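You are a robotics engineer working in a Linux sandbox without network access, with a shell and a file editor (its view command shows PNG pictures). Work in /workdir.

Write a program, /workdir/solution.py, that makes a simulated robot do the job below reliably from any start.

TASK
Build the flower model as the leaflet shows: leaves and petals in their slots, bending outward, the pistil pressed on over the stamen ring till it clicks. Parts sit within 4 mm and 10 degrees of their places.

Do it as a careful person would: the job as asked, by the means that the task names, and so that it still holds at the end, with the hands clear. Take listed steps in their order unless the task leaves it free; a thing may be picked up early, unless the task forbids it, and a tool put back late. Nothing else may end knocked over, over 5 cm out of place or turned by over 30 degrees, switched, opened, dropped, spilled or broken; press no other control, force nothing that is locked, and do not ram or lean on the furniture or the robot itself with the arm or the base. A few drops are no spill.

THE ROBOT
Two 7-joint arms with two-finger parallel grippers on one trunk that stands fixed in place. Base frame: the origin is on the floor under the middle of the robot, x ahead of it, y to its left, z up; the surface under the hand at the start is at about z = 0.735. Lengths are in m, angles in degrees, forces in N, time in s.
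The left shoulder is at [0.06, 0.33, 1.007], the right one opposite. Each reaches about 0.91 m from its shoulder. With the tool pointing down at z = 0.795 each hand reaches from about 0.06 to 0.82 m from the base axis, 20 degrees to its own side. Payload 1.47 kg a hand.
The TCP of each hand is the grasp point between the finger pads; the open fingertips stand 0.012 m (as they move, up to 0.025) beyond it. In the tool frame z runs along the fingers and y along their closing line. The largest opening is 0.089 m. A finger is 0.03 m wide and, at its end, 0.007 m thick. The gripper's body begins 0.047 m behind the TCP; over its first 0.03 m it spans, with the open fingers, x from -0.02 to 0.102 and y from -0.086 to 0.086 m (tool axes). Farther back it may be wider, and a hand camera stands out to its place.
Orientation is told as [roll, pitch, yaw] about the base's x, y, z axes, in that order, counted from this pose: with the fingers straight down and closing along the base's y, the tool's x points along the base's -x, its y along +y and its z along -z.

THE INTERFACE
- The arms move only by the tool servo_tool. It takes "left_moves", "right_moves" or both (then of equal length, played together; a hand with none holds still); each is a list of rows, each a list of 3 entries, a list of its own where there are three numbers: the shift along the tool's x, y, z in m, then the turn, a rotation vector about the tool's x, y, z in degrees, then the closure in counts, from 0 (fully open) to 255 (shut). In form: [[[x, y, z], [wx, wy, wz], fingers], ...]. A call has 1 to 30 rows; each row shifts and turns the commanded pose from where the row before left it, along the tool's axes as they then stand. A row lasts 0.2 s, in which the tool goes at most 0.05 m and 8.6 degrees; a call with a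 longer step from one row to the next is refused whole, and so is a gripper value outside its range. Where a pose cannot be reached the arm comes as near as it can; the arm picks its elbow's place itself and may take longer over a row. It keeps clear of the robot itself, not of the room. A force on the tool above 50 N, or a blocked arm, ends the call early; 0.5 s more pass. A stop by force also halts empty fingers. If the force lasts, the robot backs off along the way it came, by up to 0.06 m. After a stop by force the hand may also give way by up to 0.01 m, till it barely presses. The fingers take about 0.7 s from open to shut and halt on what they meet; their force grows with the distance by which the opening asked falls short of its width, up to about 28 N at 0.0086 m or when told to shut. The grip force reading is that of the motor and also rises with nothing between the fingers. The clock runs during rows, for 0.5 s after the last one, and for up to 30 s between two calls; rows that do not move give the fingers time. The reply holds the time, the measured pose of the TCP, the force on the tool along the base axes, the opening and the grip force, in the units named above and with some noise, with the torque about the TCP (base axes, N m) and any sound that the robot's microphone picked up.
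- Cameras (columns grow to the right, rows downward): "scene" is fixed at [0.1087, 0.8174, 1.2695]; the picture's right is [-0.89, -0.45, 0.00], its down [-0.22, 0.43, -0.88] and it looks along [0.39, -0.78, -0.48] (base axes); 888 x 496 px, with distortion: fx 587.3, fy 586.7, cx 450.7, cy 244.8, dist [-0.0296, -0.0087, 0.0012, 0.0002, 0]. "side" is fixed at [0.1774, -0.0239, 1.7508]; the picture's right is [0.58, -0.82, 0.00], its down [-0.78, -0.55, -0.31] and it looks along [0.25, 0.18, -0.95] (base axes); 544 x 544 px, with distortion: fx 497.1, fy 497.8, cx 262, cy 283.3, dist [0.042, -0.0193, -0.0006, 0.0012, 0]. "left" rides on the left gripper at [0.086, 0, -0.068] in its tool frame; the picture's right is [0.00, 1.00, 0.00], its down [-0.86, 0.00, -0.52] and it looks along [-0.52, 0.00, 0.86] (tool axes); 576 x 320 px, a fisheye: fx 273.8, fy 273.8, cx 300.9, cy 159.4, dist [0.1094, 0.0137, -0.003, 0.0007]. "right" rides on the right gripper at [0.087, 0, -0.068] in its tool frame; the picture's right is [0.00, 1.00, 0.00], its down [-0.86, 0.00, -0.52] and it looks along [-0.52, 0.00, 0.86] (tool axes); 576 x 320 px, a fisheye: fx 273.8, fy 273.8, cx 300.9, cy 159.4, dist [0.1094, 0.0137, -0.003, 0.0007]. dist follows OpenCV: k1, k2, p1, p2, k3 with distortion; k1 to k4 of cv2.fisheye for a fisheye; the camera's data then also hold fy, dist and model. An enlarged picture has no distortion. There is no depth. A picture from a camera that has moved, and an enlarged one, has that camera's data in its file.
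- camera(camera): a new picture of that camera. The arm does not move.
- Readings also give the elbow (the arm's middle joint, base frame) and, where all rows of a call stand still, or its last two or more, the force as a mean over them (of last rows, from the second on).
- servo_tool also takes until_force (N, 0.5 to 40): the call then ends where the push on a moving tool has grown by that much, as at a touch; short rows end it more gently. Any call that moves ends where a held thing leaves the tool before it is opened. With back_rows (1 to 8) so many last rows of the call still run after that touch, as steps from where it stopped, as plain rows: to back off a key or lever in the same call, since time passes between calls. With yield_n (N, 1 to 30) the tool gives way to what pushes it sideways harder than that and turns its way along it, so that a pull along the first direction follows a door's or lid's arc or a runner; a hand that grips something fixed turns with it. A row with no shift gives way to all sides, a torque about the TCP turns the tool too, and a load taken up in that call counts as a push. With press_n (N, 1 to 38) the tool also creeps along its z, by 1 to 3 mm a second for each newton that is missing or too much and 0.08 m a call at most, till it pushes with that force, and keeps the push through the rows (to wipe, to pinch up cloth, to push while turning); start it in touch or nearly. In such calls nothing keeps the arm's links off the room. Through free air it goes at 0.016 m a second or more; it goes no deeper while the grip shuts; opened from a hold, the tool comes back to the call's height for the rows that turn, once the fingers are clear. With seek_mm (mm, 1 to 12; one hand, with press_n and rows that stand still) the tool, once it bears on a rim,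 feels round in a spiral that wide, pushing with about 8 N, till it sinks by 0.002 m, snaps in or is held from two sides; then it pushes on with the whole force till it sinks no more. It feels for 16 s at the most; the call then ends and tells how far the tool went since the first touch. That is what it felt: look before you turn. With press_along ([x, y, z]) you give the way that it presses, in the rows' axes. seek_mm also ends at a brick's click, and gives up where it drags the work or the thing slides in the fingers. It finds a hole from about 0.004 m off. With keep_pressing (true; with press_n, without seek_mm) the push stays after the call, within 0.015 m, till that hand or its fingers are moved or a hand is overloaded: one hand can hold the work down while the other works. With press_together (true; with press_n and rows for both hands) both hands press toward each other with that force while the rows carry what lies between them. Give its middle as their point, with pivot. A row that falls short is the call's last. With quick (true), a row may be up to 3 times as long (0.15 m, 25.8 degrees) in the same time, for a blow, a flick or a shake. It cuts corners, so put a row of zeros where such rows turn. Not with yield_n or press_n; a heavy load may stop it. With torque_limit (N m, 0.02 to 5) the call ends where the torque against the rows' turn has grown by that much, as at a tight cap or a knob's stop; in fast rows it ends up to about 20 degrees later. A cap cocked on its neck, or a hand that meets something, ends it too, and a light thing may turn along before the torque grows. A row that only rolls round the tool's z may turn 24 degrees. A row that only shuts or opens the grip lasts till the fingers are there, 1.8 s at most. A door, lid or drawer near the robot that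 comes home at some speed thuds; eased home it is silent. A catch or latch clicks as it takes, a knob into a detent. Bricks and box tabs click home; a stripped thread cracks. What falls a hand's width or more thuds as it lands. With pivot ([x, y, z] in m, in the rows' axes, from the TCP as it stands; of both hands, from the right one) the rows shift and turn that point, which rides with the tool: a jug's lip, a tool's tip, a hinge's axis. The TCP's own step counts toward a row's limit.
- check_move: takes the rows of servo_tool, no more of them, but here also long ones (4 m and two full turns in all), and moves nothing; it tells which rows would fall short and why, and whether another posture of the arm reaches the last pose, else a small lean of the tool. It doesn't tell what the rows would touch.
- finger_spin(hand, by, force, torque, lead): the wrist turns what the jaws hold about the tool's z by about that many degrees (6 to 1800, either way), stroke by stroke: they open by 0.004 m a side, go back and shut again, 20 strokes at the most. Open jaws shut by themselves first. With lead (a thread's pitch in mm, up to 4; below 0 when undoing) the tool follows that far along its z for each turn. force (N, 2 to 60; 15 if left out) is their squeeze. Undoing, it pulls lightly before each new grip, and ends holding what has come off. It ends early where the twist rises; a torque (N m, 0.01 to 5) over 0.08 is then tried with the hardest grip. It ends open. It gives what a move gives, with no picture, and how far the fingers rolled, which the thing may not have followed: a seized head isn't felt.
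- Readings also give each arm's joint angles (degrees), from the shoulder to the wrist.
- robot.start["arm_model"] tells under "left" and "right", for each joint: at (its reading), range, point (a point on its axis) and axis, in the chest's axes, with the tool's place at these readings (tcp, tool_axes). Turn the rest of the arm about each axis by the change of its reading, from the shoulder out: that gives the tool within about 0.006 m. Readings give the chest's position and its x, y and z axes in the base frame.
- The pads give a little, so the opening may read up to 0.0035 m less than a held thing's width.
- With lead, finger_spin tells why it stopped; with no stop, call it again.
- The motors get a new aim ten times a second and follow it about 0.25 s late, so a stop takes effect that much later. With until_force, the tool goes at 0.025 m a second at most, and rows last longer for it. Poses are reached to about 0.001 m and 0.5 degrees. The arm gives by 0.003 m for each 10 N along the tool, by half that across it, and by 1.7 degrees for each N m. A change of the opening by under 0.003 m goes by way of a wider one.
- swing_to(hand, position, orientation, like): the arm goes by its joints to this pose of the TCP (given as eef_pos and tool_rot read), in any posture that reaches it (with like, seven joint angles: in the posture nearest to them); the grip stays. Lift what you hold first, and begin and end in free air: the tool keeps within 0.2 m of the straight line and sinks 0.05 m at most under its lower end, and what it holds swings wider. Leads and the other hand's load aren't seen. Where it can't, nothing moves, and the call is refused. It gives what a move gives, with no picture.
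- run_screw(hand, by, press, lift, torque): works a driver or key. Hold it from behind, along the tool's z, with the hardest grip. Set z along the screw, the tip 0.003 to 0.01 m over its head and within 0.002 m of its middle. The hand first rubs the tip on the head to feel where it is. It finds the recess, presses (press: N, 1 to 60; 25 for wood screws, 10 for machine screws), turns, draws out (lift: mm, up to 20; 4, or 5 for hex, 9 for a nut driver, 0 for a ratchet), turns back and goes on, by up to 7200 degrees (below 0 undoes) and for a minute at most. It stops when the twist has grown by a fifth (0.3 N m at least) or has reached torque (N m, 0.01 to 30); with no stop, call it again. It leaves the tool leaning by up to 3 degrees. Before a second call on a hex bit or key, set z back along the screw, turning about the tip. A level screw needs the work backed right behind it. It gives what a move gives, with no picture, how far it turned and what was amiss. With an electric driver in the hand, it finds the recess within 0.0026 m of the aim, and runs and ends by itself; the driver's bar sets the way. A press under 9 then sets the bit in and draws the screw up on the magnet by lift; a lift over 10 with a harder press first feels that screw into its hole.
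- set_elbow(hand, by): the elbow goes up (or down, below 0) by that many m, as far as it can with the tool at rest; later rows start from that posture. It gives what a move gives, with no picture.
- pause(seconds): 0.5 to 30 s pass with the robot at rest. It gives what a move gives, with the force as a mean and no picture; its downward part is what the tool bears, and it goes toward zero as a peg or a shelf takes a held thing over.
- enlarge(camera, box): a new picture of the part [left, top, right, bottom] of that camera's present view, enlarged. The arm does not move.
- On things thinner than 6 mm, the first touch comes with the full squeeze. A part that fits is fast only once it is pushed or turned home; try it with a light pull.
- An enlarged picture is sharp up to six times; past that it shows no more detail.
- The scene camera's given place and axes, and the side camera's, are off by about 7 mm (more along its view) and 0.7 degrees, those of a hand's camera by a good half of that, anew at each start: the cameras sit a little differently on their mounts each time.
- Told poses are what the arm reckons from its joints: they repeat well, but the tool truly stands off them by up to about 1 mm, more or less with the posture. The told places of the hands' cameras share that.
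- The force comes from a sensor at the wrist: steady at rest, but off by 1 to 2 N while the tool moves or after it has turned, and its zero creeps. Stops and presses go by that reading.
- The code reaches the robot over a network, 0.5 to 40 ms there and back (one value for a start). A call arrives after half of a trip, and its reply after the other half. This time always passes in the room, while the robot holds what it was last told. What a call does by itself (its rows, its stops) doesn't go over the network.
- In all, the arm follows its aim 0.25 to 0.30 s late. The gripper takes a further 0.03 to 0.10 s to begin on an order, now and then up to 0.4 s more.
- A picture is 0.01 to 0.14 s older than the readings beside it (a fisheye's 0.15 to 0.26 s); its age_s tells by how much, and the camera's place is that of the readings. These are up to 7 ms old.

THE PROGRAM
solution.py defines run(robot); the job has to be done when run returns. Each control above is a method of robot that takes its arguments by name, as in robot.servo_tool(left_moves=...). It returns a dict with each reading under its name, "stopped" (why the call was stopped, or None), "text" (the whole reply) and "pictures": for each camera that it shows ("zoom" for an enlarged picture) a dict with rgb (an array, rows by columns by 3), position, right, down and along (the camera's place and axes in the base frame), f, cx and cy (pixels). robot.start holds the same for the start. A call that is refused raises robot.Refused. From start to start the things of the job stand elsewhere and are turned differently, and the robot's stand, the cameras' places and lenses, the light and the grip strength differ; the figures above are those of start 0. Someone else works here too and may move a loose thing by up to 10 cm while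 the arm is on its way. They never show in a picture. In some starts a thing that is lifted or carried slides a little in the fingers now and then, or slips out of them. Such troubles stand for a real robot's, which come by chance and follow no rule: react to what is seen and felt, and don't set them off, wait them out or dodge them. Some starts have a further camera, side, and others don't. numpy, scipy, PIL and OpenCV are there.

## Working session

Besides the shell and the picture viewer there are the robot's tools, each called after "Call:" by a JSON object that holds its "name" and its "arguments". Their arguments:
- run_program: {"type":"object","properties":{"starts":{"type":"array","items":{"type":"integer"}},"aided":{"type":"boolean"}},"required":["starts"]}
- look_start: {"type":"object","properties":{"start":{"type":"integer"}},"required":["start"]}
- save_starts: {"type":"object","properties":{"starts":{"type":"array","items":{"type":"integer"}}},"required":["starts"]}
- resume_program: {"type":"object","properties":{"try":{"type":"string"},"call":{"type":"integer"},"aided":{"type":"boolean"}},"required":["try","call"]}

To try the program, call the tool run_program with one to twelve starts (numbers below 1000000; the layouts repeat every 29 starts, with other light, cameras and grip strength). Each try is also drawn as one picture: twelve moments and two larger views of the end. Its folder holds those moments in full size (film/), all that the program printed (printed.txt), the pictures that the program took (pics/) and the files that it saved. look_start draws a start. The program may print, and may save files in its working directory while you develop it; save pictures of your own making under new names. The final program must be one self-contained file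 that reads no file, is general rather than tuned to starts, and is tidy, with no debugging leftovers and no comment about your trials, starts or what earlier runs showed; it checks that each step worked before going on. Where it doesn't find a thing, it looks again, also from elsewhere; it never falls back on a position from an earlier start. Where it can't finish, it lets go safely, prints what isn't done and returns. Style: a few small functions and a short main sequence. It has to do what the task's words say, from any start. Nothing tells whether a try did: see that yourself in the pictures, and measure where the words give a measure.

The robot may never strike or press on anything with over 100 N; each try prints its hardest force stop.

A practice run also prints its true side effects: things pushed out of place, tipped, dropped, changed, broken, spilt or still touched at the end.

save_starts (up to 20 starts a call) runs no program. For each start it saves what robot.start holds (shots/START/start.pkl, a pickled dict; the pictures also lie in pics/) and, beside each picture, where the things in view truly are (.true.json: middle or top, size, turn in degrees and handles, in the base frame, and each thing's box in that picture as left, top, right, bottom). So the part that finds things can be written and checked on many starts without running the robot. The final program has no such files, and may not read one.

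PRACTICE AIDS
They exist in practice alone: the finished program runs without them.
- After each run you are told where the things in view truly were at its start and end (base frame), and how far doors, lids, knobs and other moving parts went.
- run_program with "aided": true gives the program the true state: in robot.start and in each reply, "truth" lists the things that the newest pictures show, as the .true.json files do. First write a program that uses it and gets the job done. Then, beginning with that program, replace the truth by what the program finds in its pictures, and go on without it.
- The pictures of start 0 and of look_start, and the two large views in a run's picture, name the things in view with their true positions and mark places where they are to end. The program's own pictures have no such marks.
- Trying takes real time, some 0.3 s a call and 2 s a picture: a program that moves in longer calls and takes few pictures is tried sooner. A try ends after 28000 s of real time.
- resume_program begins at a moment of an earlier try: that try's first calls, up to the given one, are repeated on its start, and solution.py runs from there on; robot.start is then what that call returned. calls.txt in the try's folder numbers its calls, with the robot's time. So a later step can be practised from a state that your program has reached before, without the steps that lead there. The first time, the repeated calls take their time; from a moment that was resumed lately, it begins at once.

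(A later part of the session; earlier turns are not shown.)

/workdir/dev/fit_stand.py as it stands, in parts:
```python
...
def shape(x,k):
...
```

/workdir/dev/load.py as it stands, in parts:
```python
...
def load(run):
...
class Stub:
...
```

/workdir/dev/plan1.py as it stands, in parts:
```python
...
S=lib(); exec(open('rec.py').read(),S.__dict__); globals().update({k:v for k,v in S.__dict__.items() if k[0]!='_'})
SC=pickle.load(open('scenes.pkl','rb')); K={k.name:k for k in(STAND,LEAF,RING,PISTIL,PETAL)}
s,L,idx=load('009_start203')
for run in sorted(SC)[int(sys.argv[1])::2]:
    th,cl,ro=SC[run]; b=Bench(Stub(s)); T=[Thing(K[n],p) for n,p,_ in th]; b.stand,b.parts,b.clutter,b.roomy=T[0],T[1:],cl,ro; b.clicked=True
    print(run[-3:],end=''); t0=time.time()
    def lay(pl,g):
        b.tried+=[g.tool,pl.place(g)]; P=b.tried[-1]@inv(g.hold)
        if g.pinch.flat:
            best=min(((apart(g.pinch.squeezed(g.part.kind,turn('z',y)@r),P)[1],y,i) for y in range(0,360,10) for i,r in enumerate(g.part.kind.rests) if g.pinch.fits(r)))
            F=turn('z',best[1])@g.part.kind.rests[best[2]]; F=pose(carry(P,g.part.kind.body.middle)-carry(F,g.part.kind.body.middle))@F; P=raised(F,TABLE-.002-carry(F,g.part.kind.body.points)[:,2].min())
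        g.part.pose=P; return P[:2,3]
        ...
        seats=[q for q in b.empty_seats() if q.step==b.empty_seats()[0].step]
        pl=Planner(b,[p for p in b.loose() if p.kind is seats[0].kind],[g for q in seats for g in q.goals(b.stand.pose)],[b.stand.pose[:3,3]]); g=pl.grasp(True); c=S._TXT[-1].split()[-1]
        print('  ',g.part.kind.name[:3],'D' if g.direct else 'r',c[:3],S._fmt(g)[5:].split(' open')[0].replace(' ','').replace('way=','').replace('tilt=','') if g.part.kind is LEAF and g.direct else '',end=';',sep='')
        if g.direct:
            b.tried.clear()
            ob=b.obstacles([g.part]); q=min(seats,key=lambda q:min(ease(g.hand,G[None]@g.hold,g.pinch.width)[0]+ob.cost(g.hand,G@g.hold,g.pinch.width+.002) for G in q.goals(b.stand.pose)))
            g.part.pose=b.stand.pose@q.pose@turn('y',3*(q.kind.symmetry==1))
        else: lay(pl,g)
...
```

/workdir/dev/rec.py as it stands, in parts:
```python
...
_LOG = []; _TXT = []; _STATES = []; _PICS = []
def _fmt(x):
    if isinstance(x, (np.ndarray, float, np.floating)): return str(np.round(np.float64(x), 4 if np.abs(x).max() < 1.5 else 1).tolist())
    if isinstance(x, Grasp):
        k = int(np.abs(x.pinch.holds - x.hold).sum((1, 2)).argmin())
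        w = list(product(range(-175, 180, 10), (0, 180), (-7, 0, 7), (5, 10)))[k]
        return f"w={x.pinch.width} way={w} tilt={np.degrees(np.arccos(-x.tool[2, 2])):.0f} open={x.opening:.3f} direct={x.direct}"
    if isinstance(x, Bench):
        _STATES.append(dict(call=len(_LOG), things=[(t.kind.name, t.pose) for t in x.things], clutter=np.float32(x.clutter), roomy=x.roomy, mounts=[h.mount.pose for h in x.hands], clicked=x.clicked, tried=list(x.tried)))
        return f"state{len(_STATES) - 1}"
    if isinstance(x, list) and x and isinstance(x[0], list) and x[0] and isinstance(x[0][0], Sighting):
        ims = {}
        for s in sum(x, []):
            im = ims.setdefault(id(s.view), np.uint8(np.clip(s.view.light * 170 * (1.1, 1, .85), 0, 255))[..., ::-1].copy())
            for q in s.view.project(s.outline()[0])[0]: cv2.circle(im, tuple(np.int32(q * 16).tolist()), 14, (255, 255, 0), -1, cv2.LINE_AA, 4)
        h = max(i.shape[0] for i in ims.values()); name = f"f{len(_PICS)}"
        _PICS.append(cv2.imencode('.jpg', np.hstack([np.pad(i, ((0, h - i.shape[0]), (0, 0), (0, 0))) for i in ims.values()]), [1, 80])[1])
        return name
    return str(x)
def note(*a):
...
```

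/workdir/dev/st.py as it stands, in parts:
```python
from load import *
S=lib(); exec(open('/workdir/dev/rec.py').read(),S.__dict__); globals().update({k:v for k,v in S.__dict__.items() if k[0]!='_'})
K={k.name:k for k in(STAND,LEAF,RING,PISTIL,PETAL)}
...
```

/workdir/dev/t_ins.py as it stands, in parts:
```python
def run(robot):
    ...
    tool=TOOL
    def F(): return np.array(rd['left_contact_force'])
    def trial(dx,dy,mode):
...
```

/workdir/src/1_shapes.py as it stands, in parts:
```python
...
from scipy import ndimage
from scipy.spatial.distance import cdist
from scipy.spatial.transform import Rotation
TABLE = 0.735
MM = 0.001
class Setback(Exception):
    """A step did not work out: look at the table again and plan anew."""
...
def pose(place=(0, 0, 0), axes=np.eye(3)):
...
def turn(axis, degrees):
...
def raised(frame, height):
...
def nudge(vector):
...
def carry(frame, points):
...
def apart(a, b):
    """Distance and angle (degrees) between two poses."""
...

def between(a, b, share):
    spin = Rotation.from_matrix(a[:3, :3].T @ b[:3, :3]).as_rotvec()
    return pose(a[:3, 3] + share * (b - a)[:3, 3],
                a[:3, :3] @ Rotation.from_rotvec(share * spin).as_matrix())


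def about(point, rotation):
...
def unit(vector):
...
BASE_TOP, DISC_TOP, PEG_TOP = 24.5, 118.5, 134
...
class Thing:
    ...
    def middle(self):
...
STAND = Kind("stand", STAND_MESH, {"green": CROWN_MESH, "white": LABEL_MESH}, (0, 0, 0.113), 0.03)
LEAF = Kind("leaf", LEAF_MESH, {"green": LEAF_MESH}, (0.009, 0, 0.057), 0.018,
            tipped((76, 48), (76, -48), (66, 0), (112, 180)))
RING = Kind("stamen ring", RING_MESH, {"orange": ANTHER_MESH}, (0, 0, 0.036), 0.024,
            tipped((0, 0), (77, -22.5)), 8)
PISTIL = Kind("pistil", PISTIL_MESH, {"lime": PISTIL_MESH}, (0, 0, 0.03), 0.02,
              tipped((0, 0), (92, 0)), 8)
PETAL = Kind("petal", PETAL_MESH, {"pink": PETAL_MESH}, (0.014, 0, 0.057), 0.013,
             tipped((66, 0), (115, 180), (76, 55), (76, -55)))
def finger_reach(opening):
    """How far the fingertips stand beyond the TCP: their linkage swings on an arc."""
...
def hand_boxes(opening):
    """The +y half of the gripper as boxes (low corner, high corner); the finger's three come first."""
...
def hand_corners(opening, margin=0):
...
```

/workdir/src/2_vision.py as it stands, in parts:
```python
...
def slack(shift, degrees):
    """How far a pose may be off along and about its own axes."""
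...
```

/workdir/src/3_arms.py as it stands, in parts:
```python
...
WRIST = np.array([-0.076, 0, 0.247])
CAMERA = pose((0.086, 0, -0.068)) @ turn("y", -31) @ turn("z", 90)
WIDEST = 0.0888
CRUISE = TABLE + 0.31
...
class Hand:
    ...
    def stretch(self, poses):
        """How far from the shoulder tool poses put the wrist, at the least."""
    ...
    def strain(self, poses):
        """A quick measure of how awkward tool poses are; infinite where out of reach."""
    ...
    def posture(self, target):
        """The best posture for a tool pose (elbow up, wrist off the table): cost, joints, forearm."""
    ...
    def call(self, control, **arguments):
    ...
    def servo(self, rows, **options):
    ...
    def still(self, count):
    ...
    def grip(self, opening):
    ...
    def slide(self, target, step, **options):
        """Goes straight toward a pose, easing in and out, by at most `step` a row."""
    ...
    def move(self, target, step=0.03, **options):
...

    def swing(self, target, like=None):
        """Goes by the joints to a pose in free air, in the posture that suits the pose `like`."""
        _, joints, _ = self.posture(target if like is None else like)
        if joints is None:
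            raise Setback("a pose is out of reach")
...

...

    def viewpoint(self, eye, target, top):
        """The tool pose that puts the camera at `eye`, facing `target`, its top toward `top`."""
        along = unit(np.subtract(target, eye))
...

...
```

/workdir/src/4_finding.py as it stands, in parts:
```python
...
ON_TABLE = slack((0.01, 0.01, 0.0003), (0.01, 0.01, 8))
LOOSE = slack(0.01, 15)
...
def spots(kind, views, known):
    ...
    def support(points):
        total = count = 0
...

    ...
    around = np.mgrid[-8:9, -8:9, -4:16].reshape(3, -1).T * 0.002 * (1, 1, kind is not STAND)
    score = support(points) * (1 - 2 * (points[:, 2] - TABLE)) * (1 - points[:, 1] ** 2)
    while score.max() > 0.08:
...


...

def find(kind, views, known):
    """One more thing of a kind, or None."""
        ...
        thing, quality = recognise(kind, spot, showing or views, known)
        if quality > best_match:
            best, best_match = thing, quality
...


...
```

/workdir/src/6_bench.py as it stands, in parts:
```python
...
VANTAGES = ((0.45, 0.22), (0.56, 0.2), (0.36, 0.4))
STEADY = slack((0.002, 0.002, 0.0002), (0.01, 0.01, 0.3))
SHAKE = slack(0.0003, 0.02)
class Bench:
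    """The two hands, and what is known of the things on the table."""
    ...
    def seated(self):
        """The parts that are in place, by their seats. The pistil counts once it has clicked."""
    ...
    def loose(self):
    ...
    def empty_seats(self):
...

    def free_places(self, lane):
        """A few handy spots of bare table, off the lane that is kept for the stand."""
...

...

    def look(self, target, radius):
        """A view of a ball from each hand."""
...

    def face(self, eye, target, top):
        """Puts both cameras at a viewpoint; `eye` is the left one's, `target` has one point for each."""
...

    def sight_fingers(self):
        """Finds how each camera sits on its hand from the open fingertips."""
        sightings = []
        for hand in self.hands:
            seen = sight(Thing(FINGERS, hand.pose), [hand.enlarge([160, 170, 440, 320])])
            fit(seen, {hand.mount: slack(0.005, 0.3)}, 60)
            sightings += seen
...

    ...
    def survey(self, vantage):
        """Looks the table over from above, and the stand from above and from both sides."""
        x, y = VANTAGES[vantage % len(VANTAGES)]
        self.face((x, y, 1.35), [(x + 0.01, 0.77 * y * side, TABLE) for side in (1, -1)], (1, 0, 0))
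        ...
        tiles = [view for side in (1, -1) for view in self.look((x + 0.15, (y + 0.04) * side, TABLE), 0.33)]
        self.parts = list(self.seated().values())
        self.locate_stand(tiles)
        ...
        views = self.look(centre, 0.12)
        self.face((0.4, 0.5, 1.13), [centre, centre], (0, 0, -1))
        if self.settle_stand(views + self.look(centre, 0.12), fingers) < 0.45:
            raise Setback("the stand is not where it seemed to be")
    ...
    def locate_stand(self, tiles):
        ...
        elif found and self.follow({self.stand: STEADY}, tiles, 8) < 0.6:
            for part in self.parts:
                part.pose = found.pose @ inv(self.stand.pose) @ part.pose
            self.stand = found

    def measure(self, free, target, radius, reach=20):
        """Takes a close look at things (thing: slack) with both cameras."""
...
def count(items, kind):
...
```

View /tmp/a.png

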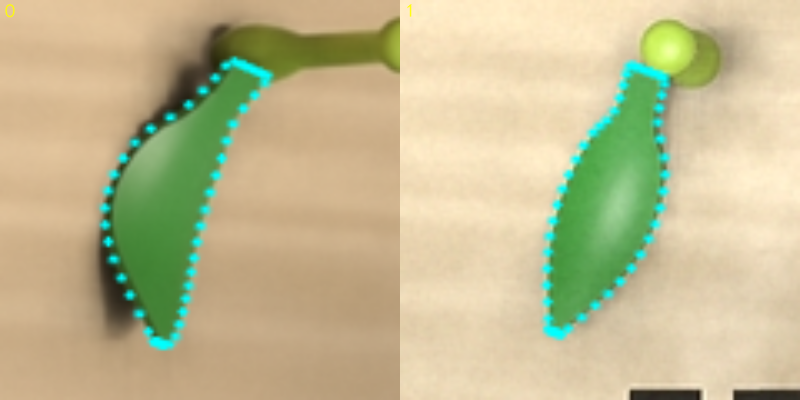

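```bash
cd /workdir && cat > src/5_planning.py <<'EOF'


# ---------------------------------------------------------------- seats and grips

@dataclass(eq=False)
class Seat:
    """Where a part belongs on the stand, in which step of the leaflet, and how deep it goes in."""
    step: int
    kind: Kind
    pose: np.ndarray
    depth: float

    def goals(self, site):
        return [site @ self.pose @ spin for spin in self.kind.spins]

    def holds(self, part, stand, within=0.003):
        """Whether a part sits here: its foot all the way in, upright, and a blade bending outward."""
        off = inv(stand.pose @ self.pose) @ part.pose
        shift = carry(off, self.kind.body.middle) - self.kind.body.middle
        return (part.kind is self.kind and abs(shift[2]) < within and norm(shift) < within + 0.003
                and off[2, 2] > np.cos(np.radians(10)))


def slots(step, kind, radius, top, angles):
    return [Seat(step, kind, turn("z", angle) @ pose((radius * MM, 0, (top - 12) * MM)), 0.012)
            for angle in angles]


SEATS = (slots(2, LEAF, 50, BASE_TOP, (0, 180))
         + [Seat(3, RING, pose((0, 0, DISC_TOP * MM)), 0.0155),
            Seat(4, PISTIL, pose((0, 0, (DISC_TOP + 6) * MM)), 0.0095)]
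         + slots(5, PETAL, 33, DISC_TOP, (90, 162, 234)) + slots(6, PETAL, 33, DISC_TOP, (306, 18)))


class Pinch:
    """A line along which a part is pinched, with the tool poses in the part's frame that do so."""

    def __init__(self, contact, width, cost=0, flat=False):
        self.contact, self.width, self.flat = contact, width, flat
        ways = list(product(range(-175, 180, 10), (0, 180), (-0.007, 0, 0.007), (0.005, 0.01)))
        self.holds = np.array([contact @ turn("zxy", (flip, 180, lean))
                               @ pose((offset, 0, depth - finger_reach(width)))
                               for lean, flip, offset, depth in ways])
        foot_hidden = flat * (inv(self.holds)[:, 0, 3] < 0)
        self.costs = cost + foot_hidden + np.array([30 * abs(offset) + 100 * (0.01 - depth)
                                                    for _, _, offset, depth in ways])

    def fits(self, frame):
        return abs((frame @ self.contact)[2, 1]) < (0.88 if self.flat else 0.6)

    def levelled(self, kind, frame):
        """A part's pose as level fingers take it: pinched flat, a blade stands up on its edge."""
        line = frame @ self.contact
        rise = np.arcsin(line[2, 1]) * unit(np.cross((0, 0, 1), line[:3, 1]))
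        level = about(line[:3, 3], nudge(np.r_[0, 0, 0, rise])) @ frame
        if self.flat:
            return raised(level, max(Thing(kind, frame).foot, TABLE) + 0.002 - Thing(kind, level).foot)
        return raised(level, -0.3 * self.width * abs(line[2, 1]))

    def approached(self, kind, frame, skew):
        """The pose that the fingers aim at: the part's own, or with a skew a level one, turned by it."""
        if skew is None and not self.flat:
            return frame
        level = self.levelled(kind, frame)
        return about((level @ self.contact)[:3, 3], turn("z", skew or 0)) @ level


# A blade that lies on its back is taken by its tab and toppled over its tip.
TAB_PINCH = Pinch(pose((0, 0, 0.008)), 0.014)
TOPPLING = turn("y", 125)
PINCHES = {
    LEAF: [Pinch(pose((0.013, 0, 0.061)) @ turn("zy", (90, 31)), 0.007, flat=True),
           Pinch(pose((0.0075, 0, 0.058)), 0.037), TAB_PINCH],
    PETAL: [Pinch(pose((0.0125, 0, 0.061)), 0.051),
            Pinch(pose((0.015, 0, 0.060)) @ turn("zy", (90, 36)), 0.007, 1, flat=True), TAB_PINCH],
    RING: [Pinch(pose((0, 0, 0.036)) @ turn("z", 22.5), 0.044)],
    PISTIL: [Pinch(pose((0, 0, 0.0605)), 0.019)],
    STAND: [Pinch(pose((0, 0, 0.1325)) @ turn("z", angle), 0.008) for angle in range(0, 180, 30)]}


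@dataclass
class Grasp:
    """How to pick a thing up, and whether it can go to its seat without a new grip."""
    hand: Hand
    part: Thing
    pinch: Pinch
    hold: np.ndarray
    spin: np.ndarray
    skew: float = None
    direct: bool = False
    margin: float = 0.011

    def aim(self):
        """The tool pose, centred on what of the thing will lie between the pads, and the opening."""
        part, width = self.part, self.pinch.width
        tool = self.pinch.approached(part.kind, part.pose @ self.spin, self.skew) @ self.hold
        x, y, z = carry(inv(tool), part.points).T
        y = y[(abs(x) < 0.019) & (z < finger_reach(width) + 0.004)]
        if part.kind is not STAND and len(y):
            tool, width = tool @ pose((0, (y.max() + y.min()) / 2, 0)), max(np.ptp(y), width)
        lowest = carry(tool, hand_corners(self.pinch.width))[..., 2].min()
        return raised(tool, max(TABLE + MM - lowest, 0)), min(width + 2 * self.margin, 0.085)


def standoff(tool):
    return tool @ pose((0, 0, -0.055))


class Obstacles:
    """Points that a hand has to keep clear of."""

    def __init__(self, points):
        self.points = np.float32(points)
        self.tree = KDTree(points)

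    def distance(self, points):
        return self.tree.query(points, distance_upper_bound=0.08)[0]

    def gap(self, tool, *openings):
        """The least clearance of the gripper; its body has to keep farther off than its fingers."""
        x, y, z = np.float32(tool[:3, :3].T) @ (self.points - np.float32(tool[:3, 3])).T
        near = (z < 0.035) & (abs(y) < 0.1) & (abs(x - 0.025) < 0.1)
        local = np.array([x[near], abs(y[near]), z[near]])
        boxes = np.float32([hand_boxes(opening) for opening in openings])[..., None]
        gaps = np.maximum(boxes[:, :, 0] - local, local - boxes[:, :, 1]).max(2).min(2, initial=0.02)
        return min(gaps[:, :3].min(), gaps[:, 3:].min() - 0.005)

    def cost(self, hand, tool, *openings):
        """How tight and awkward it is to go down to a tool pose and to come back."""
        gap = min(self.gap(tool, *openings), 0.004)
        if gap < -MM:
            return np.inf
        gate, back, lifted = hand.gate(tool), standoff(tool), raised(tool, 0.04)
        cost, _, forearm = hand.posture(tool)
        if cost == np.inf or hand.stretch(gate) > 0.64 or self.distance(forearm).min() < 0.07:
            return np.inf
        for low in (back, lifted):
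            way = between(tool, low, 0.4), low, between(low, gate, 0.2), between(low, gate, 0.45)
            gap = min(gap, *(self.gap(frame, *openings) for frame in way))
        return cost + ((0.004 - gap) / 0.003) ** 2 if gap > -MM else np.inf


def ease(hand, tools, width):
    """The quick cost of tool poses; infinite where the gripper would touch the table."""
    cost = np.full(tools.shape[:-2], np.inf)
    down = tools[..., 2, 2] < -0.35
    tools = tools[down]
    lowest = (tools[:, 2, :3] @ hand_corners(width + 0.006).reshape(-1, 3).T).min(1) + tools[:, 2, 3]
    cost[down] = np.where(lowest > TABLE, hand.strain(tools), np.inf)
    return cost


def cheapest(options, check, complaint=""):
    """The best of (quick cost, ...) options, where `check` gives the rest of the cost and a result."""
    best, result = np.inf, None
    for quick, *option in sorted(options, key=lambda option: option[0])[:4000]:
        if quick >= best - 0.2:
            break
        rest, outcome = check(*option)
        if quick + rest < best:
            best, result = quick + rest, outcome
    if result is None:
        raise Setback(complaint)
    note("   cost", best)
    return result


# ---------------------------------------------------------------- planning

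REGRASP = 2
RIGHTING = 5


def seating_costs(hand, pinch, goals, obstacles):
    """For each hold of a pinch, the cost of bringing the part to the best of its goal poses."""
    tools = np.array(goals)[:, None] @ pinch.holds
    quick = ease(hand, tools, pinch.width)
    costs = np.full(len(pinch.holds), np.inf)
    opening = pinch.width + (0.012 if pinch.flat else 0.002)
    for hold in np.flatnonzero((quick.min(0) < np.inf) & (pinch is not TAB_PINCH)):
        for goal in np.argsort(quick[:, hold])[:3]:
            if quick[goal, hold] < costs[hold] - 0.3:
                rest = obstacles.cost(hand, tools[goal, hold], opening)
                costs[hold] = min(costs[hold], quick[goal, hold] + rest)
    return costs


def lying_poses(kind, pinch, places):
    """The poses in which a pinched part can be laid down at the given places."""
    frames = [pinch.approached(kind, rest, None) for rest in kind.rests if pinch.fits(rest)]
    frames += [TOPPLING] * (pinch is TAB_PINCH)
    frames = [pose(-Thing(kind, frame).middle) @ frame for frame in frames]
    frames = [raised(frame, MM - Thing(kind, frame).foot) for frame in frames]
    return np.array([pose(place) @ turn("z", yaw) @ frame
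                     for place, yaw, frame in product(places, range(0, 360, 30), frames)])


class Planner:
    """Chooses a grasp on one of some like parts, and where to lay it if it needs a new grip."""

    def __init__(self, bench, parts, goals, lane):
        self.bench, self.parts = bench, parts
        kind, obstacles, places = parts[0].kind, bench.obstacles(parts), bench.free_places(lane, parts)
        self.seating, self.lying, self.onward, self.detour = {}, {}, {}, {}
        for pinch in PINCHES[kind]:
            lying = lying_poses(kind, pinch, places)
            righted = (lying[:, 2, 0] < 0) & (pinch is TAB_PINCH)
            onward = np.where(righted, RIGHTING, 20)
            reach = {hand: ease(hand, lying[:, None] @ pinch.holds, pinch.width) for hand in bench.hands}
            for hand in bench.hands:
                seating = self.seating[hand, pinch] = seating_costs(hand, pinch, goals, obstacles)
                righting = REGRASP + RIGHTING + reach[hand][righted].min(0, initial=np.inf)
                onward = np.minimum(onward, (reach[hand] + pinch.costs + np.minimum(seating, righting)).min(1))
            for hand in bench.hands:
                self.detour[hand, pinch] = REGRASP + (reach[hand] + onward[:, None]).min(0)
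            self.lying[pinch], self.onward[pinch] = lying, onward

    def options(self, part, may_seat):
        kind = part.kind
        for pinch, spin, skew in product(PINCHES[kind], kind.spins, (None, 0, 20, -20, 40, -40)):
            if not pinch.fits(part.pose @ spin):
                continue
            tools = pinch.approached(kind, part.pose @ spin, skew) @ pinch.holds
            extra = len(self.bench.tried) + (0 if skew is None else 0.3 + (skew / 25) ** 2)
            for hand in self.bench.hands:
                direct = self.seating[hand, pinch] + (0 if may_seat and skew is None else np.inf)
                detour = self.detour[hand, pinch] + extra
                costs = pinch.costs + ease(hand, tools, pinch.width) + np.minimum(direct, detour)
                for i in np.flatnonzero(costs < np.inf):
                    yield costs[i], Grasp(hand, part, pinch, pinch.holds[i], spin, skew, direct[i] < detour[i])

    def grasp(self, may_seat):
        """The best grasp, or None."""
        def check(grasp):
            choices = []
            for margin, penalty in ((0.007, 0), (0.0035, 0.6)):
                choice = replace(grasp, margin=margin)
                tool, opening = choice.aim()
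                cost = obstacles[grasp.part].cost(grasp.hand, tool, grasp.pinch.width, opening)
                choices.append((cost + penalty + self.bench.doubt(tool), choice))
            return min(choices, key=lambda choice: choice[0])

        obstacles = {part: self.bench.obstacles([part]) for part in self.parts}
        with suppress(Setback):
            return cheapest([option for part in self.parts for option in self.options(part, may_seat)], check)

    def place(self, grasp):
        """The tool pose that lays a held part down where it is best taken up again."""
        def check(tool):
            return obstacles.cost(grasp.hand, tool, 0.065) + self.bench.doubt(tool), tool

        obstacles = self.bench.obstacles([grasp.part])
        tools = self.lying[grasp.pinch] @ grasp.hold
        costs = ease(grasp.hand, tools, grasp.pinch.width) + self.onward[grasp.pinch]
        higher = raised(tools, 0.015)
        options = [*zip(costs, tools), *zip(ease(grasp.hand, higher, grasp.pinch.width) + 30, higher)]
        return cheapest(options, check, f"no way to lay the {grasp.part.kind.name} down")


def plan_drag(bench, part):
    """A hand, the tool pose with its shut fingertips on a part, and the shift that draws it into the open."""
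    def crowding(shift):
        gaps = [walls.distance(part.points + share * shift).min() for share in (0.2, 0.45, 0.7, 1)]
        return np.maximum(1 - np.array(gaps) / 0.03, 0).sum() + 20 * norm((top + shift)[:2] - (0.5, 0)) ** 2

    def check(hand, tool, shift):
        cost = obstacles.cost(hand, tool, 0) + obstacles.cost(hand, pose(shift) @ tool, 0)
        return cost + bench.doubt(tool), (hand, tool, shift)

    obstacles = bench.obstacles([part])
    walls = Obstacles(obstacles.points[obstacles.points[:, 2] > part.foot + 0.004])
    off_centre = norm((part.points - part.points.mean(0))[:, :2], axis=1)
    top = part.points[np.argmax(part.points[:, 2] - off_centre)]
    leans = [turn("zyz", angles) for angles in product(range(0, 360, 90), (175, 155, 135, 120), range(0, 360, 30))]
    tools = np.array([pose(top) @ lean @ pose((*np.sign(lean[2, :2].round(3)) * (0.015, 0.007), -finger_reach(0)))
                      for lean in leans])
    shifts = [turn("z", heading)[:3, 0] * 0.05 for heading in range(0, 360, 30)]
    options = [(cost + 2 * crowded, hand, tool, shift)
               for hand in bench.hands for shift, crowded in zip(shifts, map(crowding, shifts))
               for tool, cost in zip(tools, ease(hand, raised(tools, 0.003), 0))]
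    return cheapest(options, check, f"no way to get at the {part.kind.name}")


def arm_points(hand, tool):
    """Points along a gripper, its camera and its forearm."""
    gripper = carry(tool, np.r_[np.linspace((0, 0, 0), (0, 0, -WRIST[2]), 6), CAMERA[None, :3, 3]])
    forearm = hand.posture(tool)[2]
    return gripper if forearm is None else np.r_[gripper, forearm]


def plan_watch(bench, grasp, tool):
    """A pose in which the free hand's camera sees a held part over its seat, and not edge on."""
    def check(frame, eye):
        room = cdist(arm_points(watcher, frame), arm).min()
        if room < 0.15:
            return np.inf, None
        rays = [mark + np.arange(0.006, 0.3, 0.004)[:, None] * unit(eye - mark) for mark in marks]
        hidden = [obstacles.distance(ray).min() < 0.005 or Obstacles(ray).gap(hover, hand.opening) < 0.002
                  or cdist(ray, arm[7:15]).min() < 0.06 for ray in rays]
        return watcher.posture(frame)[0] + np.dot(hidden, (2, 1, 0.5, 0.5)) + 20 * max(0.2 - room, 0), frame

    hand, watcher, obstacles = grasp.hand, bench.other(grasp.hand), bench.obstacles([grasp.part])
    hover, gate = raised(tool, 0.024), hand.gate(tool)
    held = hover @ inv(grasp.hold)
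    marks = carry(held, np.outer((0, 0.25, 0.5, 0.75), grasp.part.kind.heart))
    arm = np.concatenate([arm_points(hand, between(tool, gate, share)) for share in (0, 0.5, 1)])
    own_view = unit(marks[0] - (hover @ CAMERA)[:3, 3])
    options = []
    for heading, distance, height in product(range(0, 360, 15), (0.27, 0.38, 0.5), (0.29, 0.4)):
        eye = np.r_[marks[0, :2] + distance * turn("z", heading)[:2, 0], TABLE + height]
        frame = watcher.viewpoint(eye, (marks[0] + gate[:3, 3]) / 2, (0, 0, -1))
        view = unit(marks[0] - eye)
        cost = watcher.strain(frame) + 2 * (view @ own_view) ** 2 + 3 * (view @ held[:3, 1]) ** 4 + distance
        options.append((cost, frame, eye))
    return cheapest(options, check, "no place to watch from")


def handy(stand):
    """Whether the arms reach all seats: the stand is near, and its leaf slots point fore and aft."""
    x, y, _ = stand.pose[:3, 3]
    return 0.39 < x < 0.58 and abs(y) < 0.14 and abs(stand.pose[1, 0]) < 0.25


def plan_site(bench):
    """A handy pose for the stand, the lane that leads there, and the parts that lie in it."""
    def lane(site):
        return np.linspace(bench.stand.pose[:3, 3], site[:3, 3], 12)

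    def room(site):
        return np.array([cdist(lane(site)[4:, :2], rim).min(1) for rim in rims]).reshape(-1, 8)

    def in_lane(site):
        return (room(site) < np.linspace(0.072, 0.09, 8)).any(1)

    def cost(site):
        crowding = np.clip((0.15 - room(site)[:, -1]) / 0.06, 0, 1) ** 2
        return (in_lane(site).sum() + 0.5 * crowding.sum() + bench.doubt(site)
                + (norm(site[:2, 3] - (0.48, 0)) / 0.09) ** 2)

    rims = [part.points[::5, :2] for part in bench.loose()]
    heading = turn("z", 0 if bench.stand.pose[0, 0] > 0 else 180)
    sites = [pose(spot) @ heading for spot in bench.roomy if 0.4 < spot[0] < 0.56 and abs(spot[1]) < 0.12]
    if not sites:
        raise Setback("no room for the stand")
    site = min(sites, key=cost)
    return site, lane(site), [part for part, blocks in zip(bench.loose(), in_lane(site)) if blocks]


def plan_carry(bench, site):
    """A grasp on the stand's peg with which an arm can take it to the site without a change of posture."""
    def check(grasp):
        way = [between(stand.pose, site, share) @ grasp.hold for share in np.linspace(0, 1, 5)]
        costs, joints, _ = zip(*map(grasp.hand.posture, way))
        if max(costs) == np.inf or abs(np.diff(joints, axis=0)).max() > 45:
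            return np.inf, None
        return max(costs) + obstacles.cost(grasp.hand, *grasp.aim()) + bench.doubt(way[0]), grasp

    stand, obstacles = bench.stand, bench.obstacles([])
    options = []
    for hand, pinch in product(bench.hands, PINCHES[STAND]):
        costs = 4 * pinch.costs + ease(hand, np.array([stand.pose, site])[:, None] @ pinch.holds, 0).sum(0)
        options += [(cost, Grasp(hand, stand, pinch, hold, np.eye(4))) for hold, cost in zip(pinch.holds, costs)]
    return cheapest(options, check, "no way to grip the stand")
EOF
cat > src/7_actions.py <<'EOF'


# ---------------------------------------------------------------- handling

FEELING_ABOUT = ((0, 0), (0, 0), (1.2, 0), (-1.2, 0), (0, 1.5), (0, -1.5))
IN_HAND = slack(0.002, 2)
MOST_SETBACKS = 10
MOST_ROUNDS = 70


def take(bench, grasp):
    """Goes down to a thing, looks whether it still lies there, and shuts the fingers on it."""
    hand, thing = grasp.hand, grasp.part
    note("take", hand.name, thing.kind.name, thing.middle, grasp)
    planned, opening = grasp.aim()
    bench.tried.append(planned)
    hand.swing(hand.gate(planned), planned)
    hand.grip(opening)
    hand.move(standoff(planned), until_force=8)
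    bench.measure({thing: ON_TABLE if thing.kind is STAND else LOOSE}, thing.middle, 0.08)
    tool, _ = grasp.aim()
    note("   shift", (tool - planned)[:3, 3] * 1e3, apart(planned, tool)[1])
    if not alike(planned, tool, 0.008, 15):
        raise Setback(f"the {thing.kind.name} has moved")
    hand.slide(between(tool, standoff(tool), 0.7), 0.005, until_force=5)
    hand.slide(tool, 0.004, until_force=5)
    if not alike(hand.pose, tool, 0.004, 5):
        raise Setback(f"the fingers met something beside the {thing.kind.name}")
    hand.grip(0)
    note("   width", hand.opening, hand.readings[hand.name + "_contact_force"])
    if not hand.holding:
        raise Setback(f"the fingers missed the {thing.kind.name}")


def lift(hand):
    if hand.pose[2, 3] < CRUISE - 0.04:
        hand.move(raised(hand.pose, 0.04), 0.008)
        hand.move(hand.gate(hand.pose))


def leave(hand, opening):
    tool = hand.pose
    hand.grip(opening)
    hand.move(standoff(tool), 0.008)
    hand.move(hand.gate(tool))


def lay_down(bench, hand, tool):
    note("lay down", tool[:3, 3])
    bench.tried.append(tool)
    lift(hand)
    bench.park(bench.other(hand))
    hand.swing(hand.gate(tool), tool)
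    for height, step in ((0.02, 0.03), (0, 0.002)):
        if hand.slide(raised(tool, height), step, until_force=4)["stopped"]:
            break
    leave(hand, 0.065)


def drag(bench, part):
    """Draws a part that cannot be gripped into the open, with the shut fingertips on it."""
    hand, tool, shift = plan_drag(bench, part)
    note("drag", hand.name, part.kind.name, part.middle, shift, tool[:3, 2])
    bench.tried.append(tool)
    hand.swing(hand.gate(tool), tool)
    hand.grip(0)
    hand.move(raised(tool, 0.02), until_force=6)
    if hand.slide(raised(tool, -0.015), 0.002, until_force=3)["stopped"]:
        hand.slide(raised(hand.pose, -0.8 * MM), MM)
        hand.slide(pose(shift) @ hand.pose, 0.005, until_force=6)
    lift(hand)


def seating_pose(bench, hand, part, seat):
    """The tool pose that puts a held part, as last seen, in a seat."""
    goal = bench.stand.pose @ seat.pose
    if part.kind.symmetry > 1:
        spin = inv(goal) @ part.pose
        goal = goal @ turn("z", np.degrees(np.arctan2(spin[1, 0], spin[0, 0])))
    return goal @ inv(part.pose) @ hand.pose


def bring_over(bench, grasp, seats):
    """Swings a held part over the seat that suits its grip best, and sees how it sits in the fingers."""
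    hand, part, obstacles = grasp.hand, grasp.part, bench.obstacles([grasp.part])
    opening = grasp.pinch.width + 0.002
    options = [(ease(hand, goal[None] @ grasp.hold, opening)[0], seat, goal @ grasp.hold)
               for seat in seats for goal in seat.goals(bench.stand.pose)]
    seat, tool = cheapest(options, lambda seat, tool: (obstacles.cost(hand, tool, opening), (seat, tool)),
                          f"the way to the {part.kind.name}'s seat is blocked")
    lift(hand)
    hand.swing(hand.gate(tool), tool)
    bench.other(hand).swing(plan_watch(bench, grasp, tool))
    hand.servo(hand.still(1))
    part.pose = hand.pose @ inv(grasp.hold)
    bench.measure({part: LOOSE}, part.middle, 0.08, 50)
    tool = seating_pose(bench, hand, part, seat)
    note("   seat", SEATS.index(seat), "in hand", inv(grasp.pinch.contact) @ grasp.hold @ inv(hand.pose) @ part.pose @ grasp.pinch.contact, "gap", obstacles.gap(tool, opening) * 1e3)
    if obstacles.gap(tool, opening) < -0.0025 or hand.posture(tool)[0] == np.inf:
        raise Setback(f"the {part.kind.name} sits badly in the fingers")
    return seat


def steer(hand, part, tool, step, force):
    """Moves a held part near the stand, stopping at a touch."""
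    hold = inv(hand.pose) @ part.pose
    hand.slide(tool, step, until_force=force)
    part.pose = hand.pose @ hold
    if not hand.holding:
        raise Setback(f"the {part.kind.name} slipped out")


def push_home(bench, hand, part, tool):
    """Pushes a held part down, harder once it has gone in a little; the pistil till it clicks."""
    hand.heard_click = False
    steer(hand, part, raised(tool, -MM), MM, 6)
    if part.kind is PISTIL:
        if not hand.heard_click:
            steer(hand, part, raised(tool, -0.006), MM, 15)
        bench.clicked = hand.heard_click
    elif 0.002 < (hand.pose - tool)[2, 3] < 0.0105:
        steer(hand, part, raised(tool, -MM), MM, 9)


def insert(bench, hand, part, seat):
    """Lowers a held part into its seat till it is felt and seen to sit there."""
    def inspect():
        bench.measure({part: IN_HAND, bench.stand: STEADY}, (2 * part.middle + bench.stand.middle) / 3, 0.1)

    for offset in FEELING_ABOUT:
        steer(hand, part, raised(seating_pose(bench, hand, part, seat), seat.depth + 0.012), 0.03, 6)
        inspect()
        aside = (bench.stand.pose @ seat.pose)[:3, :2] @ offset * MM
        tool = pose(aside) @ seating_pose(bench, hand, part, seat)
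        note("   hover", inv(bench.stand.pose @ seat.pose) @ part.pose)
        steer(hand, part, raised(tool, seat.depth + 0.003), 0.003, 5)
        push_home(bench, hand, part, tool)
        note("   left to go", (bench.stand.pose @ seat.pose)[:3, :3].T @ (hand.pose - tool)[:3, 3] * 1e3, hand.readings[hand.name + "_contact_force"])
        inspect()
        note("   sits", inv(bench.stand.pose @ seat.pose) @ part.pose)
        home = bench.clicked if part.kind is PISTIL else alike(hand.pose, tool, 0.0035, 5)
        if home and seat.holds(part, bench.stand, 0.0055):
            return
        steer(hand, part, raised(hand.pose, 0.012), 0.003, 8)
    raise Setback(f"the {part.kind.name} does not go in")


def release(bench, hand, part):
    """Opens the fingers as far as the neighbours let them, and draws back."""
    obstacles = bench.obstacles([part])
    openings = np.minimum(hand.opening + np.array([0.028, 0.02, 0.014, 0.008, 0.004]), WIDEST)
    leave(hand, next((o for o in openings if obstacles.gap(hand.pose, o) > 0.0015), openings[-1]))


def handle(bench, planner, seats):
    """Takes a part to one of the seats; if its grip does not allow that, lays it down handier."""
    grasp = planner.grasp(may_seat=bool(seats))
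    if grasp is None:
        return drag(bench, planner.parts[len(bench.tried) % len(planner.parts)])
    take(bench, grasp)
    try:
        if grasp.direct:
            seat = bring_over(bench, grasp, seats)
            insert(bench, grasp.hand, grasp.part, seat)
            grasp.part.pose = seating_pose(bench, grasp.hand, grasp.part, seat) @ inv(grasp.hand.pose) @ grasp.part.pose
            release(bench, grasp.hand, grasp.part)
            bench.tried.clear()
    finally:
        if grasp.hand.holding:
            lay_down(bench, grasp.hand, planner.place(grasp))


def add_part(bench):
    """Works on a part of the leaflet's next step."""
    seats = [seat for seat in bench.empty_seats() if seat.step == bench.empty_seats()[0].step]
    parts = [part for part in bench.loose() if part.kind is seats[0].kind]
    if not parts:
        raise Setback(f"no {seats[0].kind.name} is in sight")
    goals = [goal for seat in seats for goal in seat.goals(bench.stand.pose)]
    handle(bench, Planner(bench, parts, goals, [bench.stand.pose[:3, 3]]), seats)


def carry_stand(bench, site, lane):
    """Carries the stand by its peg, just above whatever lies along the lane."""
    grasp = plan_carry(bench, site)
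    points = bench.obstacles([bench.stand, *bench.seated().values()]).points
    height = points[cdist(points[:, :2], lane[:, :2]).min(1) < 0.07, 2].max(initial=TABLE) - TABLE + 0.01
    take(bench, grasp)
    hand, hold = grasp.hand, inv(bench.stand.pose) @ grasp.hand.pose
    hand.move(raised(hand.pose, min(height, 0.04)), 0.003)
    hand.move(raised(site @ hold, min(height, 0.04)), 0.012, until_force=6)
    hand.slide(site @ hold, 0.002, until_force=8)
    bench.shift_stand(site)
    leave(hand, 0.03)


def fetch_stand(bench):
    """Lays aside a part that is in the stand's way, or else brings the stand to a handy site."""
    site, lane, blocking = plan_site(bench)
    note("site", site[:3, 3], [p.kind.name for p in blocking])
    bench.tried.append(site)
    if blocking:
        goals = [goal for seat in SEATS if seat.kind is blocking[0].kind for goal in seat.goals(site)]
        handle(bench, Planner(bench, blocking[:1], goals[:3], lane), [])
    else:
        carry_stand(bench, site, lane)
    bench.tried.clear()


def withdraw(hand):
    """After a setback: sets down what the hand still holds, and takes the hand up into free air."""
    with suppress(Setback):
        if hand.holding:
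            hand.slide(raised(hand.pose, TABLE + 0.03 - hand.pose[2, 3]), 0.02, until_force=3)
            hand.grip(hand.opening + 0.015)
        if hand.pose[2, 3] < CRUISE - 0.06:
            hand.slide(standoff(hand.pose), 0.008, until_force=10)
        if hand.pose[2, 3] < CRUISE - 0.03:
            hand.slide(hand.gate(hand.pose), 0.03)


def run(robot):
    bench = Bench(robot)
    setbacks = 0
    for _ in range(MOST_ROUNDS):
        try:
            bench.survey(vantage=max(setbacks - 1, 0))
            if not bench.empty_seats():
                print("The flower is built.")
                return
            if handy(bench.stand) or count(bench.seated(), RING):
                add_part(bench)
            else:
                fetch_stand(bench)
            setbacks = 0
        except Setback as setback:
            print(f"Setback: {setback}")
            note("SETBACK", setback)
            for hand in bench.hands:
                withdraw(hand)
            setbacks += 1
            if setbacks == MOST_SETBACKS:
                break
    print("Not done:", ", ".join(f"{seat.kind.name} of step {seat.step}" for seat in bench.empty_seats()))
EOF
python - <<'EOF'
p='src/1_shapes.py'; s=open(p).read()
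s=s.replace("from scipy.spatial.distance","from scipy.spatial import KDTree\nfrom scipy.spatial.distance")
s=s.replace('''def between(a, b, share):''','''def alike(a, b, distance, degrees):
    return np.less(apart(a, b), (distance, degrees)).all()


def between(a, b, share):''')
open(p,'w').write(s)

p='src/3_arms.py'; s=open(p).read()
i=s.index("    def swing(self"); j=s.index("    def viewpoint")
s=s[:i]+'''    def try_swing(self, target, joints):
        """Goes by the joints to a pose, unless the arm finds no way there."""
        lean = Rotation.from_matrix((target @ turn("y", 180))[:3, :3]).as_euler("xyz", degrees=True)
        try:
            reply = self.call("swing_to", hand=self.name, position=target[:3, 3].tolist(),
                              orientation=lean.tolist(), like=joints.tolist())
        except Setback:
            return False
        self.arrive(reply, target)
        return True

    def swing(self, target, like=None):
        """Goes to a pose in free air, in the posture that suits the pose `like`, if need be by stages."""
        joints = self.posture(target if like is None else like)[1]
        if joints is None:
            raise Setback("a pose is out of reach")
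        if self.try_swing(target, joints):
            return
        stages = [pose((0.55, 0.28 * self.side, 1.2)) @ turn("zy", (roll, 150)) for roll in range(0, 360, 60)]
        for stage in sorted(stages, key=lambda stage: norm(self.posture(stage)[1] - joints)):
            if self.try_swing(stage, self.posture(stage)[1]) and self.try_swing(target, joints):
                return
        raise Setback("the arm finds no way to a pose")

    def arrive(self, reply, target):
        if reply["stopped"] or not alike(self.pose, target, 0.008, 4):
            raise Setback((reply["stopped"] or "the arm fell short of a pose").split(";")[0])

'''+s[j:]
open(p,'w').write(s)

p='src/4_finding.py'; s=open(p).read()
s=s.replace('''def find(kind, views, known):''','''def supported(thing, known):
    """Whether a thing rests on the table, on something low or on the stand, as no printed picture does."""
    near_stand = any(other.kind is STAND and norm((other.middle - thing.middle)[:2]) < 0.11 for other in known)
    return -0.012 < thing.foot - TABLE < (0.2 if near_stand else 0.05) and thing.middle[0] < 0.95


def find(kind, views, known):''').replace("if quality > best_match:","if quality > best_match and supported(thing, known):")
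s=s.replace("""    score = support(points) * (1 - 2 * (points[:, 2] - TABLE)) * (1 - points[:, 1] ** 2)""","""    x, y, z = points.T
    score = support(points) * (x < 0.95) * (1 - y ** 2) * (1 - 2 * (z - TABLE))""")
open(p,'w').write(s)

p='src/6_bench.py'; s=open(p).read()
s=s.replace("(0.01, 0.01, 0.3))","(0.01, 0.01, 0.7))")
i=s.index("    def free_places"); j=s.index("    def look(")
s=s[:i]+'''    def free_places(self, lane, parts):
        """A few handy spots of bare table for one of the parts, off the lane that is kept for the stand."""
        taken = np.concatenate([thing.points[::5, :2] for thing in self.things if [thing] != parts])
        free = self.roomy[(cdist(self.roomy[:, :2], taken).min(1) > 0.075) & (self.roomy[:, 0] > 0.33)
                          & (cdist(self.roomy, lane).min(1) > 0.18)]
        if not len(free):
            raise Setback("no free place on the table")
        wishes = [(x, y * side) for x, y in ((0.44, 0.28), (0.36, 0.15), (0.58, 0.15)) for side in (1, -1)]
        return free[np.unique(cdist(wishes, free[:, :2]).argmin(1))]

    def doubt(self, frame):
        """A cost for trying again what has just been tried."""
        return sum(1.5 for other in self.tried if alike(frame, other, 0.025, 25))

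    def other(self, hand):
        return self.hands[hand is self.hands[0]]

    def shift_stand(self, frame):
        for thing in (*self.seated().values(), self.stand):
            thing.pose = frame @ inv(self.stand.pose) @ thing.pose

'''+s[j:]
i=s.index("    def face("); j=s.index("    def sight_fingers")
s=s[:i]+'''    def overview(self, x, y):
        """Views of the whole work area from high above it."""
        for hand in sorted(self.hands, key=lambda hand: hand.side * hand.pose[1, 3]):
            eye, target = (x, y * hand.side, 1.35), (x + 0.01, 0.77 * y * hand.side, TABLE)
            hand.swing(hand.viewpoint(eye, target, (1, 0, 0)))
            if hand.closure:
                hand.grip(WIDEST)
        hand.servo(hand.still(1))
        return [view for side in (1, -1) for view in self.look((x + 0.14, (y + 0.04) * side, TABLE), 0.34)]

    def park(self, hand):
        """Takes a hand out of the way, to where it sees the stand from the side."""
        aside = hand.viewpoint((0.4, 0.5 * hand.side, 1.13), self.stand.middle, (0, 0, -1))
        if not alike(hand.pose, aside, 0.02, 10):
            hand.swing(aside)
            hand.servo(hand.still(1))

'''+s[j:]
i=s.index("        x, y = VANTAGES"); j=s.index("        self.parts = list(self.seated")
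s=s[:i]+'''        tiles = self.overview(*VANTAGES[vantage % len(VANTAGES)])
        fingers = [] if self.calibrated else self.sight_fingers()
'''+s[j:]
s=s.replace('''        self.face((0.4, 0.5, 1.13), [centre, centre], (0, 0, -1))
''','''        for hand in self.hands:
            self.park(hand)
''')
s=s.replace('''            for part in self.parts:
                part.pose = found.pose @ inv(self.stand.pose) @ part.pose
            self.stand = found
''','''            self.shift_stand(found.pose)
''')
open(p,'w').write(s)

p='dev/rec.py'; s=open(p).read()
s=s.replace('''def _fmt(x):
''','''MOST_ROUNDS = 34; MOST_SETBACKS = 6
def _fmt(x):
    if isinstance(x, np.ndarray) and x.shape == (4, 4): return str(np.round(x[:3, 3] * 1e3, 1).tolist()) + str(np.round(Rotation.from_matrix(x[:3, :3]).as_rotvec(True), 1).tolist())
''').replace("4 if np.abs(x).max() < 1.5 else 1","3 if np.abs(x).max() < 1.1 else 1")
s=s.replace('''        return f"w={x.pinch.width} way={w} tilt={np.degrees(np.arccos(-x.tool[2, 2])):.0f} open={x.opening:.3f} direct={x.direct}"''','''        t, o = x.aim()
        return f"w={x.pinch.width} way={w} tilt={np.degrees(np.arccos(-t[2, 2])):.0f} open={o:.3f} skew={x.skew} direct={x.direct}"''')
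open(p,'w').write(s)
p='dev/plan1.py'; s=open(p).read()
s=s.replace("g.pinch.squeezed(","g.pinch.levelled(").replace("g.tool,","g.aim()[0],")
s=s.replace("g=pl.grasp(True); c=S._TXT[-1].split()[-1]\n","""g=pl.grasp(True); c=S._TXT[-1].split()[-1]
        if g is None:
            h,t,sh=plan_drag(b,pl.parts[0]); print(' DRAG',sh,t[:3,2],end=''); pl.parts[0].pose=pose(sh)@pl.parts[0].pose; continue
""")
s=s.replace("            g.part.pose=b.stand.pose@q.pose","            g.hand.readings[g.hand.name+'_gripper_width']=g.pinch.width; w=plan_watch(b,g,min(q.goals(b.stand.pose),key=lambda G:ease(g.hand,G[None]@g.hold,0)[0])@g.hold); print('w'+S._TXT[-1].split()[-1][:3],end='')\n            g.part.pose=b.stand.pose@q.pose")
s=s.replace("s,L,idx=load('009_start203')\n","s,L,idx=load('009_start203')\nif sys.argv[1]=='0': print([np.int32(Bench(Stub(s)).hands[0].posture(pose((0.55, 0.28, 1.2)) @ turn('zy', (roll, 150)))[1]).tolist() for roll in range(0, 360, 60)])\n")
open(p,'w').write(s)
EOF
cd dev; (OMP_NUM_THREADS=1 timeout 560 python plan1.py 0 > a.txt 2>&1 & OMP_NUM_THREADS=1 timeout 560 python plan1.py 1 > b.txt 2>&1; wait; cat a.txt b.txt | cut -c1-400)
```

```text
[[75, -31, -47, 106, -38, 70, -148], [5, -17, 1, 108, -3, 59, 128], [5, -17, 1, 108, -3, 59, 68], [5, -17, 1, 108, -3, 59, 8], [5, -17, 1, 108, -3, 59, -52], [5, -17, 1, 108, -3, 59, -112]]
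203  stand [0.57 0.1 ] [0.52 0.02]  leaD2.807(35,0,0,5)67;w0.8  leaD3.307(35,0,0,5)66;w3.1  staD0.0;w0.9  pisD0.0;w4.1  petD1.2;w1.6  petD3.6;w1.0  petr3.9;  petD6.0;w1.0  petr3.9;  petD3.7;w2.8  petD2.7;w1.3  16s
207  aside pistil t 2.1 [0.56 0.29]
  aside stamen ring t 2.0 [0.47 0.27]
  stand [ 0.7  -0.06] [0.45 0.06]  leaD2.907(-45,180,-7,5)54;w0.9  lear5.3;  leaD3.207(55,0,-7,5)45;w0.9  staD0.0;w1.4  pisD0.0;w3.2  petD0.5;w0.9  petD2.2;w1.3  petr4.9;  petD2.2;w1.3  petr5.1;  petD2.4;w2.3  petr7.3;  petD2.4;w1.3  19s
209  aside pistil t 2.1 [ 0.39 -0.22]
  stand [0.67 0.03] [ 0.41 -0.03]  leaD3.807(-55,180,0,5)41;w0.9  lear4.4;  lear6.5;  lear9.4;  lear11.;  leaD3.007(35,0,7,5)65;w0.7  staD0.0;w1.1  pisD0.0;w3.5  petD0.6;w1.0  petD2.3;w1.2  petD2.7;w4.9  petD2.9;w1.7  petD3.3;w1.1  21s
211  stand [0.44 0.01] [0.43 0.04]  lear4.6;  leaD2.907(65,0,-7,5)35;w1.0  lear6.0;  leaD3.807(-65,180,-7,5)35;w1.0  staD0.0;w1.4  pisD0.2;w4.2  petD0.5;w0.9  petD2.4;w1.2  petD3.3;w4.2  petD3.0;w2.0  petD3.8;w1.0  16s
213  stand [ 0.63 -0.07] [ 0.47 -0.01]  leaD3.007(65,0,-7,5)40;w1.0  lear5.8;  leaD4.007(45,0,0,5)55;w3.4  staD0.2;w2.4  pisD0.0;w3.2  petD1.2;w1.0  petD3.7;w1.0  petr4.8;  petr6.2;  petr7.9;  petD2.4;w1.4  petr6.1;  petD2.4;w2.3  petr7.6;  petD2.3;w3.6  19s
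215  aside petal t 2.4 [0.33 0.14]
  stand [ 0.66 -0.03] [ 0.47 -0.01]  leaD3.307(65,0,-7,5)44;w1.0  lear6.8;  lear6.8;  lear8.6;  lear11.;  leaD2.837(-5,180,0,10)61;w1.5  staD0.0;w2.6  pisD0.0;w3.1  petD0.4;w1.3  petD2.6;w1.2  petD3.9;w1.0  petD4.4;w1.9  petr4.8;  petD1.9;w1.3  19s
204  stand [ 0.47 -0.09] [ 0.49 -0.05]  leaD3.407(65,0,-7,5)39;w1.0  lear5.7;  leaD3.607(65,0,-7,5)35;w1.0  staD0.0;w2.5  pisD0.0;w4.2  petD0.7;w0.6  petD1.7;w4.2  petr4.0;  petD2.0;w2.2  petr7.3;  petD5.5;w1.0  petr7.4;  petD2.3;w0.7  19s
208  aside leaf t 2.9 [ 0.36 -0.26]
  stand [0.68 0.04] [ 0.45 -0.01]  leaD2.707(-35,180,7,5)65;w0.7  lear5.1;  leaD3.337(-5,180,0,5)61;w1.4  staD0.2;w0.8  pisD0.0;w3.1  petD0.6;w1.4  petD0.6;w1.5  petD2.5;w3.4  petr4.8;  petD1.9;w1.7  petr5.5;  petD2.3;w1.4  20s
210  aside petal t 2.5 [ 0.41 -0.19]
  stand [0.54 0.1 ] [0.45 0.04]  leaD4.307(65,180,7,5)33;w1.2  lear4.7;  leaD3.707(45,0,0,5)55;w2.8  staD0.0;w2.7  pisD0.0;w3.2  petD0.4;w2.3  petr3.9;  petD2.3;w0.8  petr4.6;  petr6.1;  petD2.0;w1.2  petr4.4;  petD4.3;w1.3 DRAG [0.04 0.02 0.  ] [ 0.09  0.   -1.  ]  petr5.8;  petr5.8;  petr8.1;  petr11.;  petD1.8;w1.7  31s
212  aside petal t 2.4 [0.37 0.23]
  stand [0.67 0.11] [0.52 0.08]  lear4.5;  leaD2.507(35,0,0,5)65;w0.8  lear4.8;  lear7.0;  lear9.9;  leaD3.207(-65,180,-7,5)35;w1.0  staD0.0;w1.1  pisD0.0;w3.2  petD0.3;w1.4  petD1.4;w3.3  petD4.7;w0.6  petr5.2;  petD3.6;w2.6 DRAG [-0.04 -0.03  0.  ] [ 0.61  0.35 -0.71]  petr5.5;  petD2.4;w1.3  21s
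214  stand [ 0.63 -0.08] [ 0.41 -0.01]  lear4.3;  leaD3.007(55,0,-7,5)45;w0.9  lear5.2;  lear7.1;  lear10.;  leaD3.207(35,0,0,5)65;w2.9  staD0.0;w1.1  pisD0.0;w3.6  petD0.2;w5.4  petD0.6;w1.3  petr4.4;  petD1.9;w3.0  petr6.8;  petD1.9;w1.7  petr7.9;  petD1.9;w1.3  20s
216  stand [ 0.57 -0.08] [ 0.54 -0.03]  leaD3.107(-45,180,0,5)53;w0.8  lear5.3;  leaD3.307(65,0,0,5)35;w1.1  staD0.0;w2.5  pisD0.0;w4.1  petD0.3;w1.7  petD2.3;w1.4  petD4.4;w2.3  petr5.0;  petD2.4;w2.5  petr6.1;  petD2.4;w4.8  14s
```

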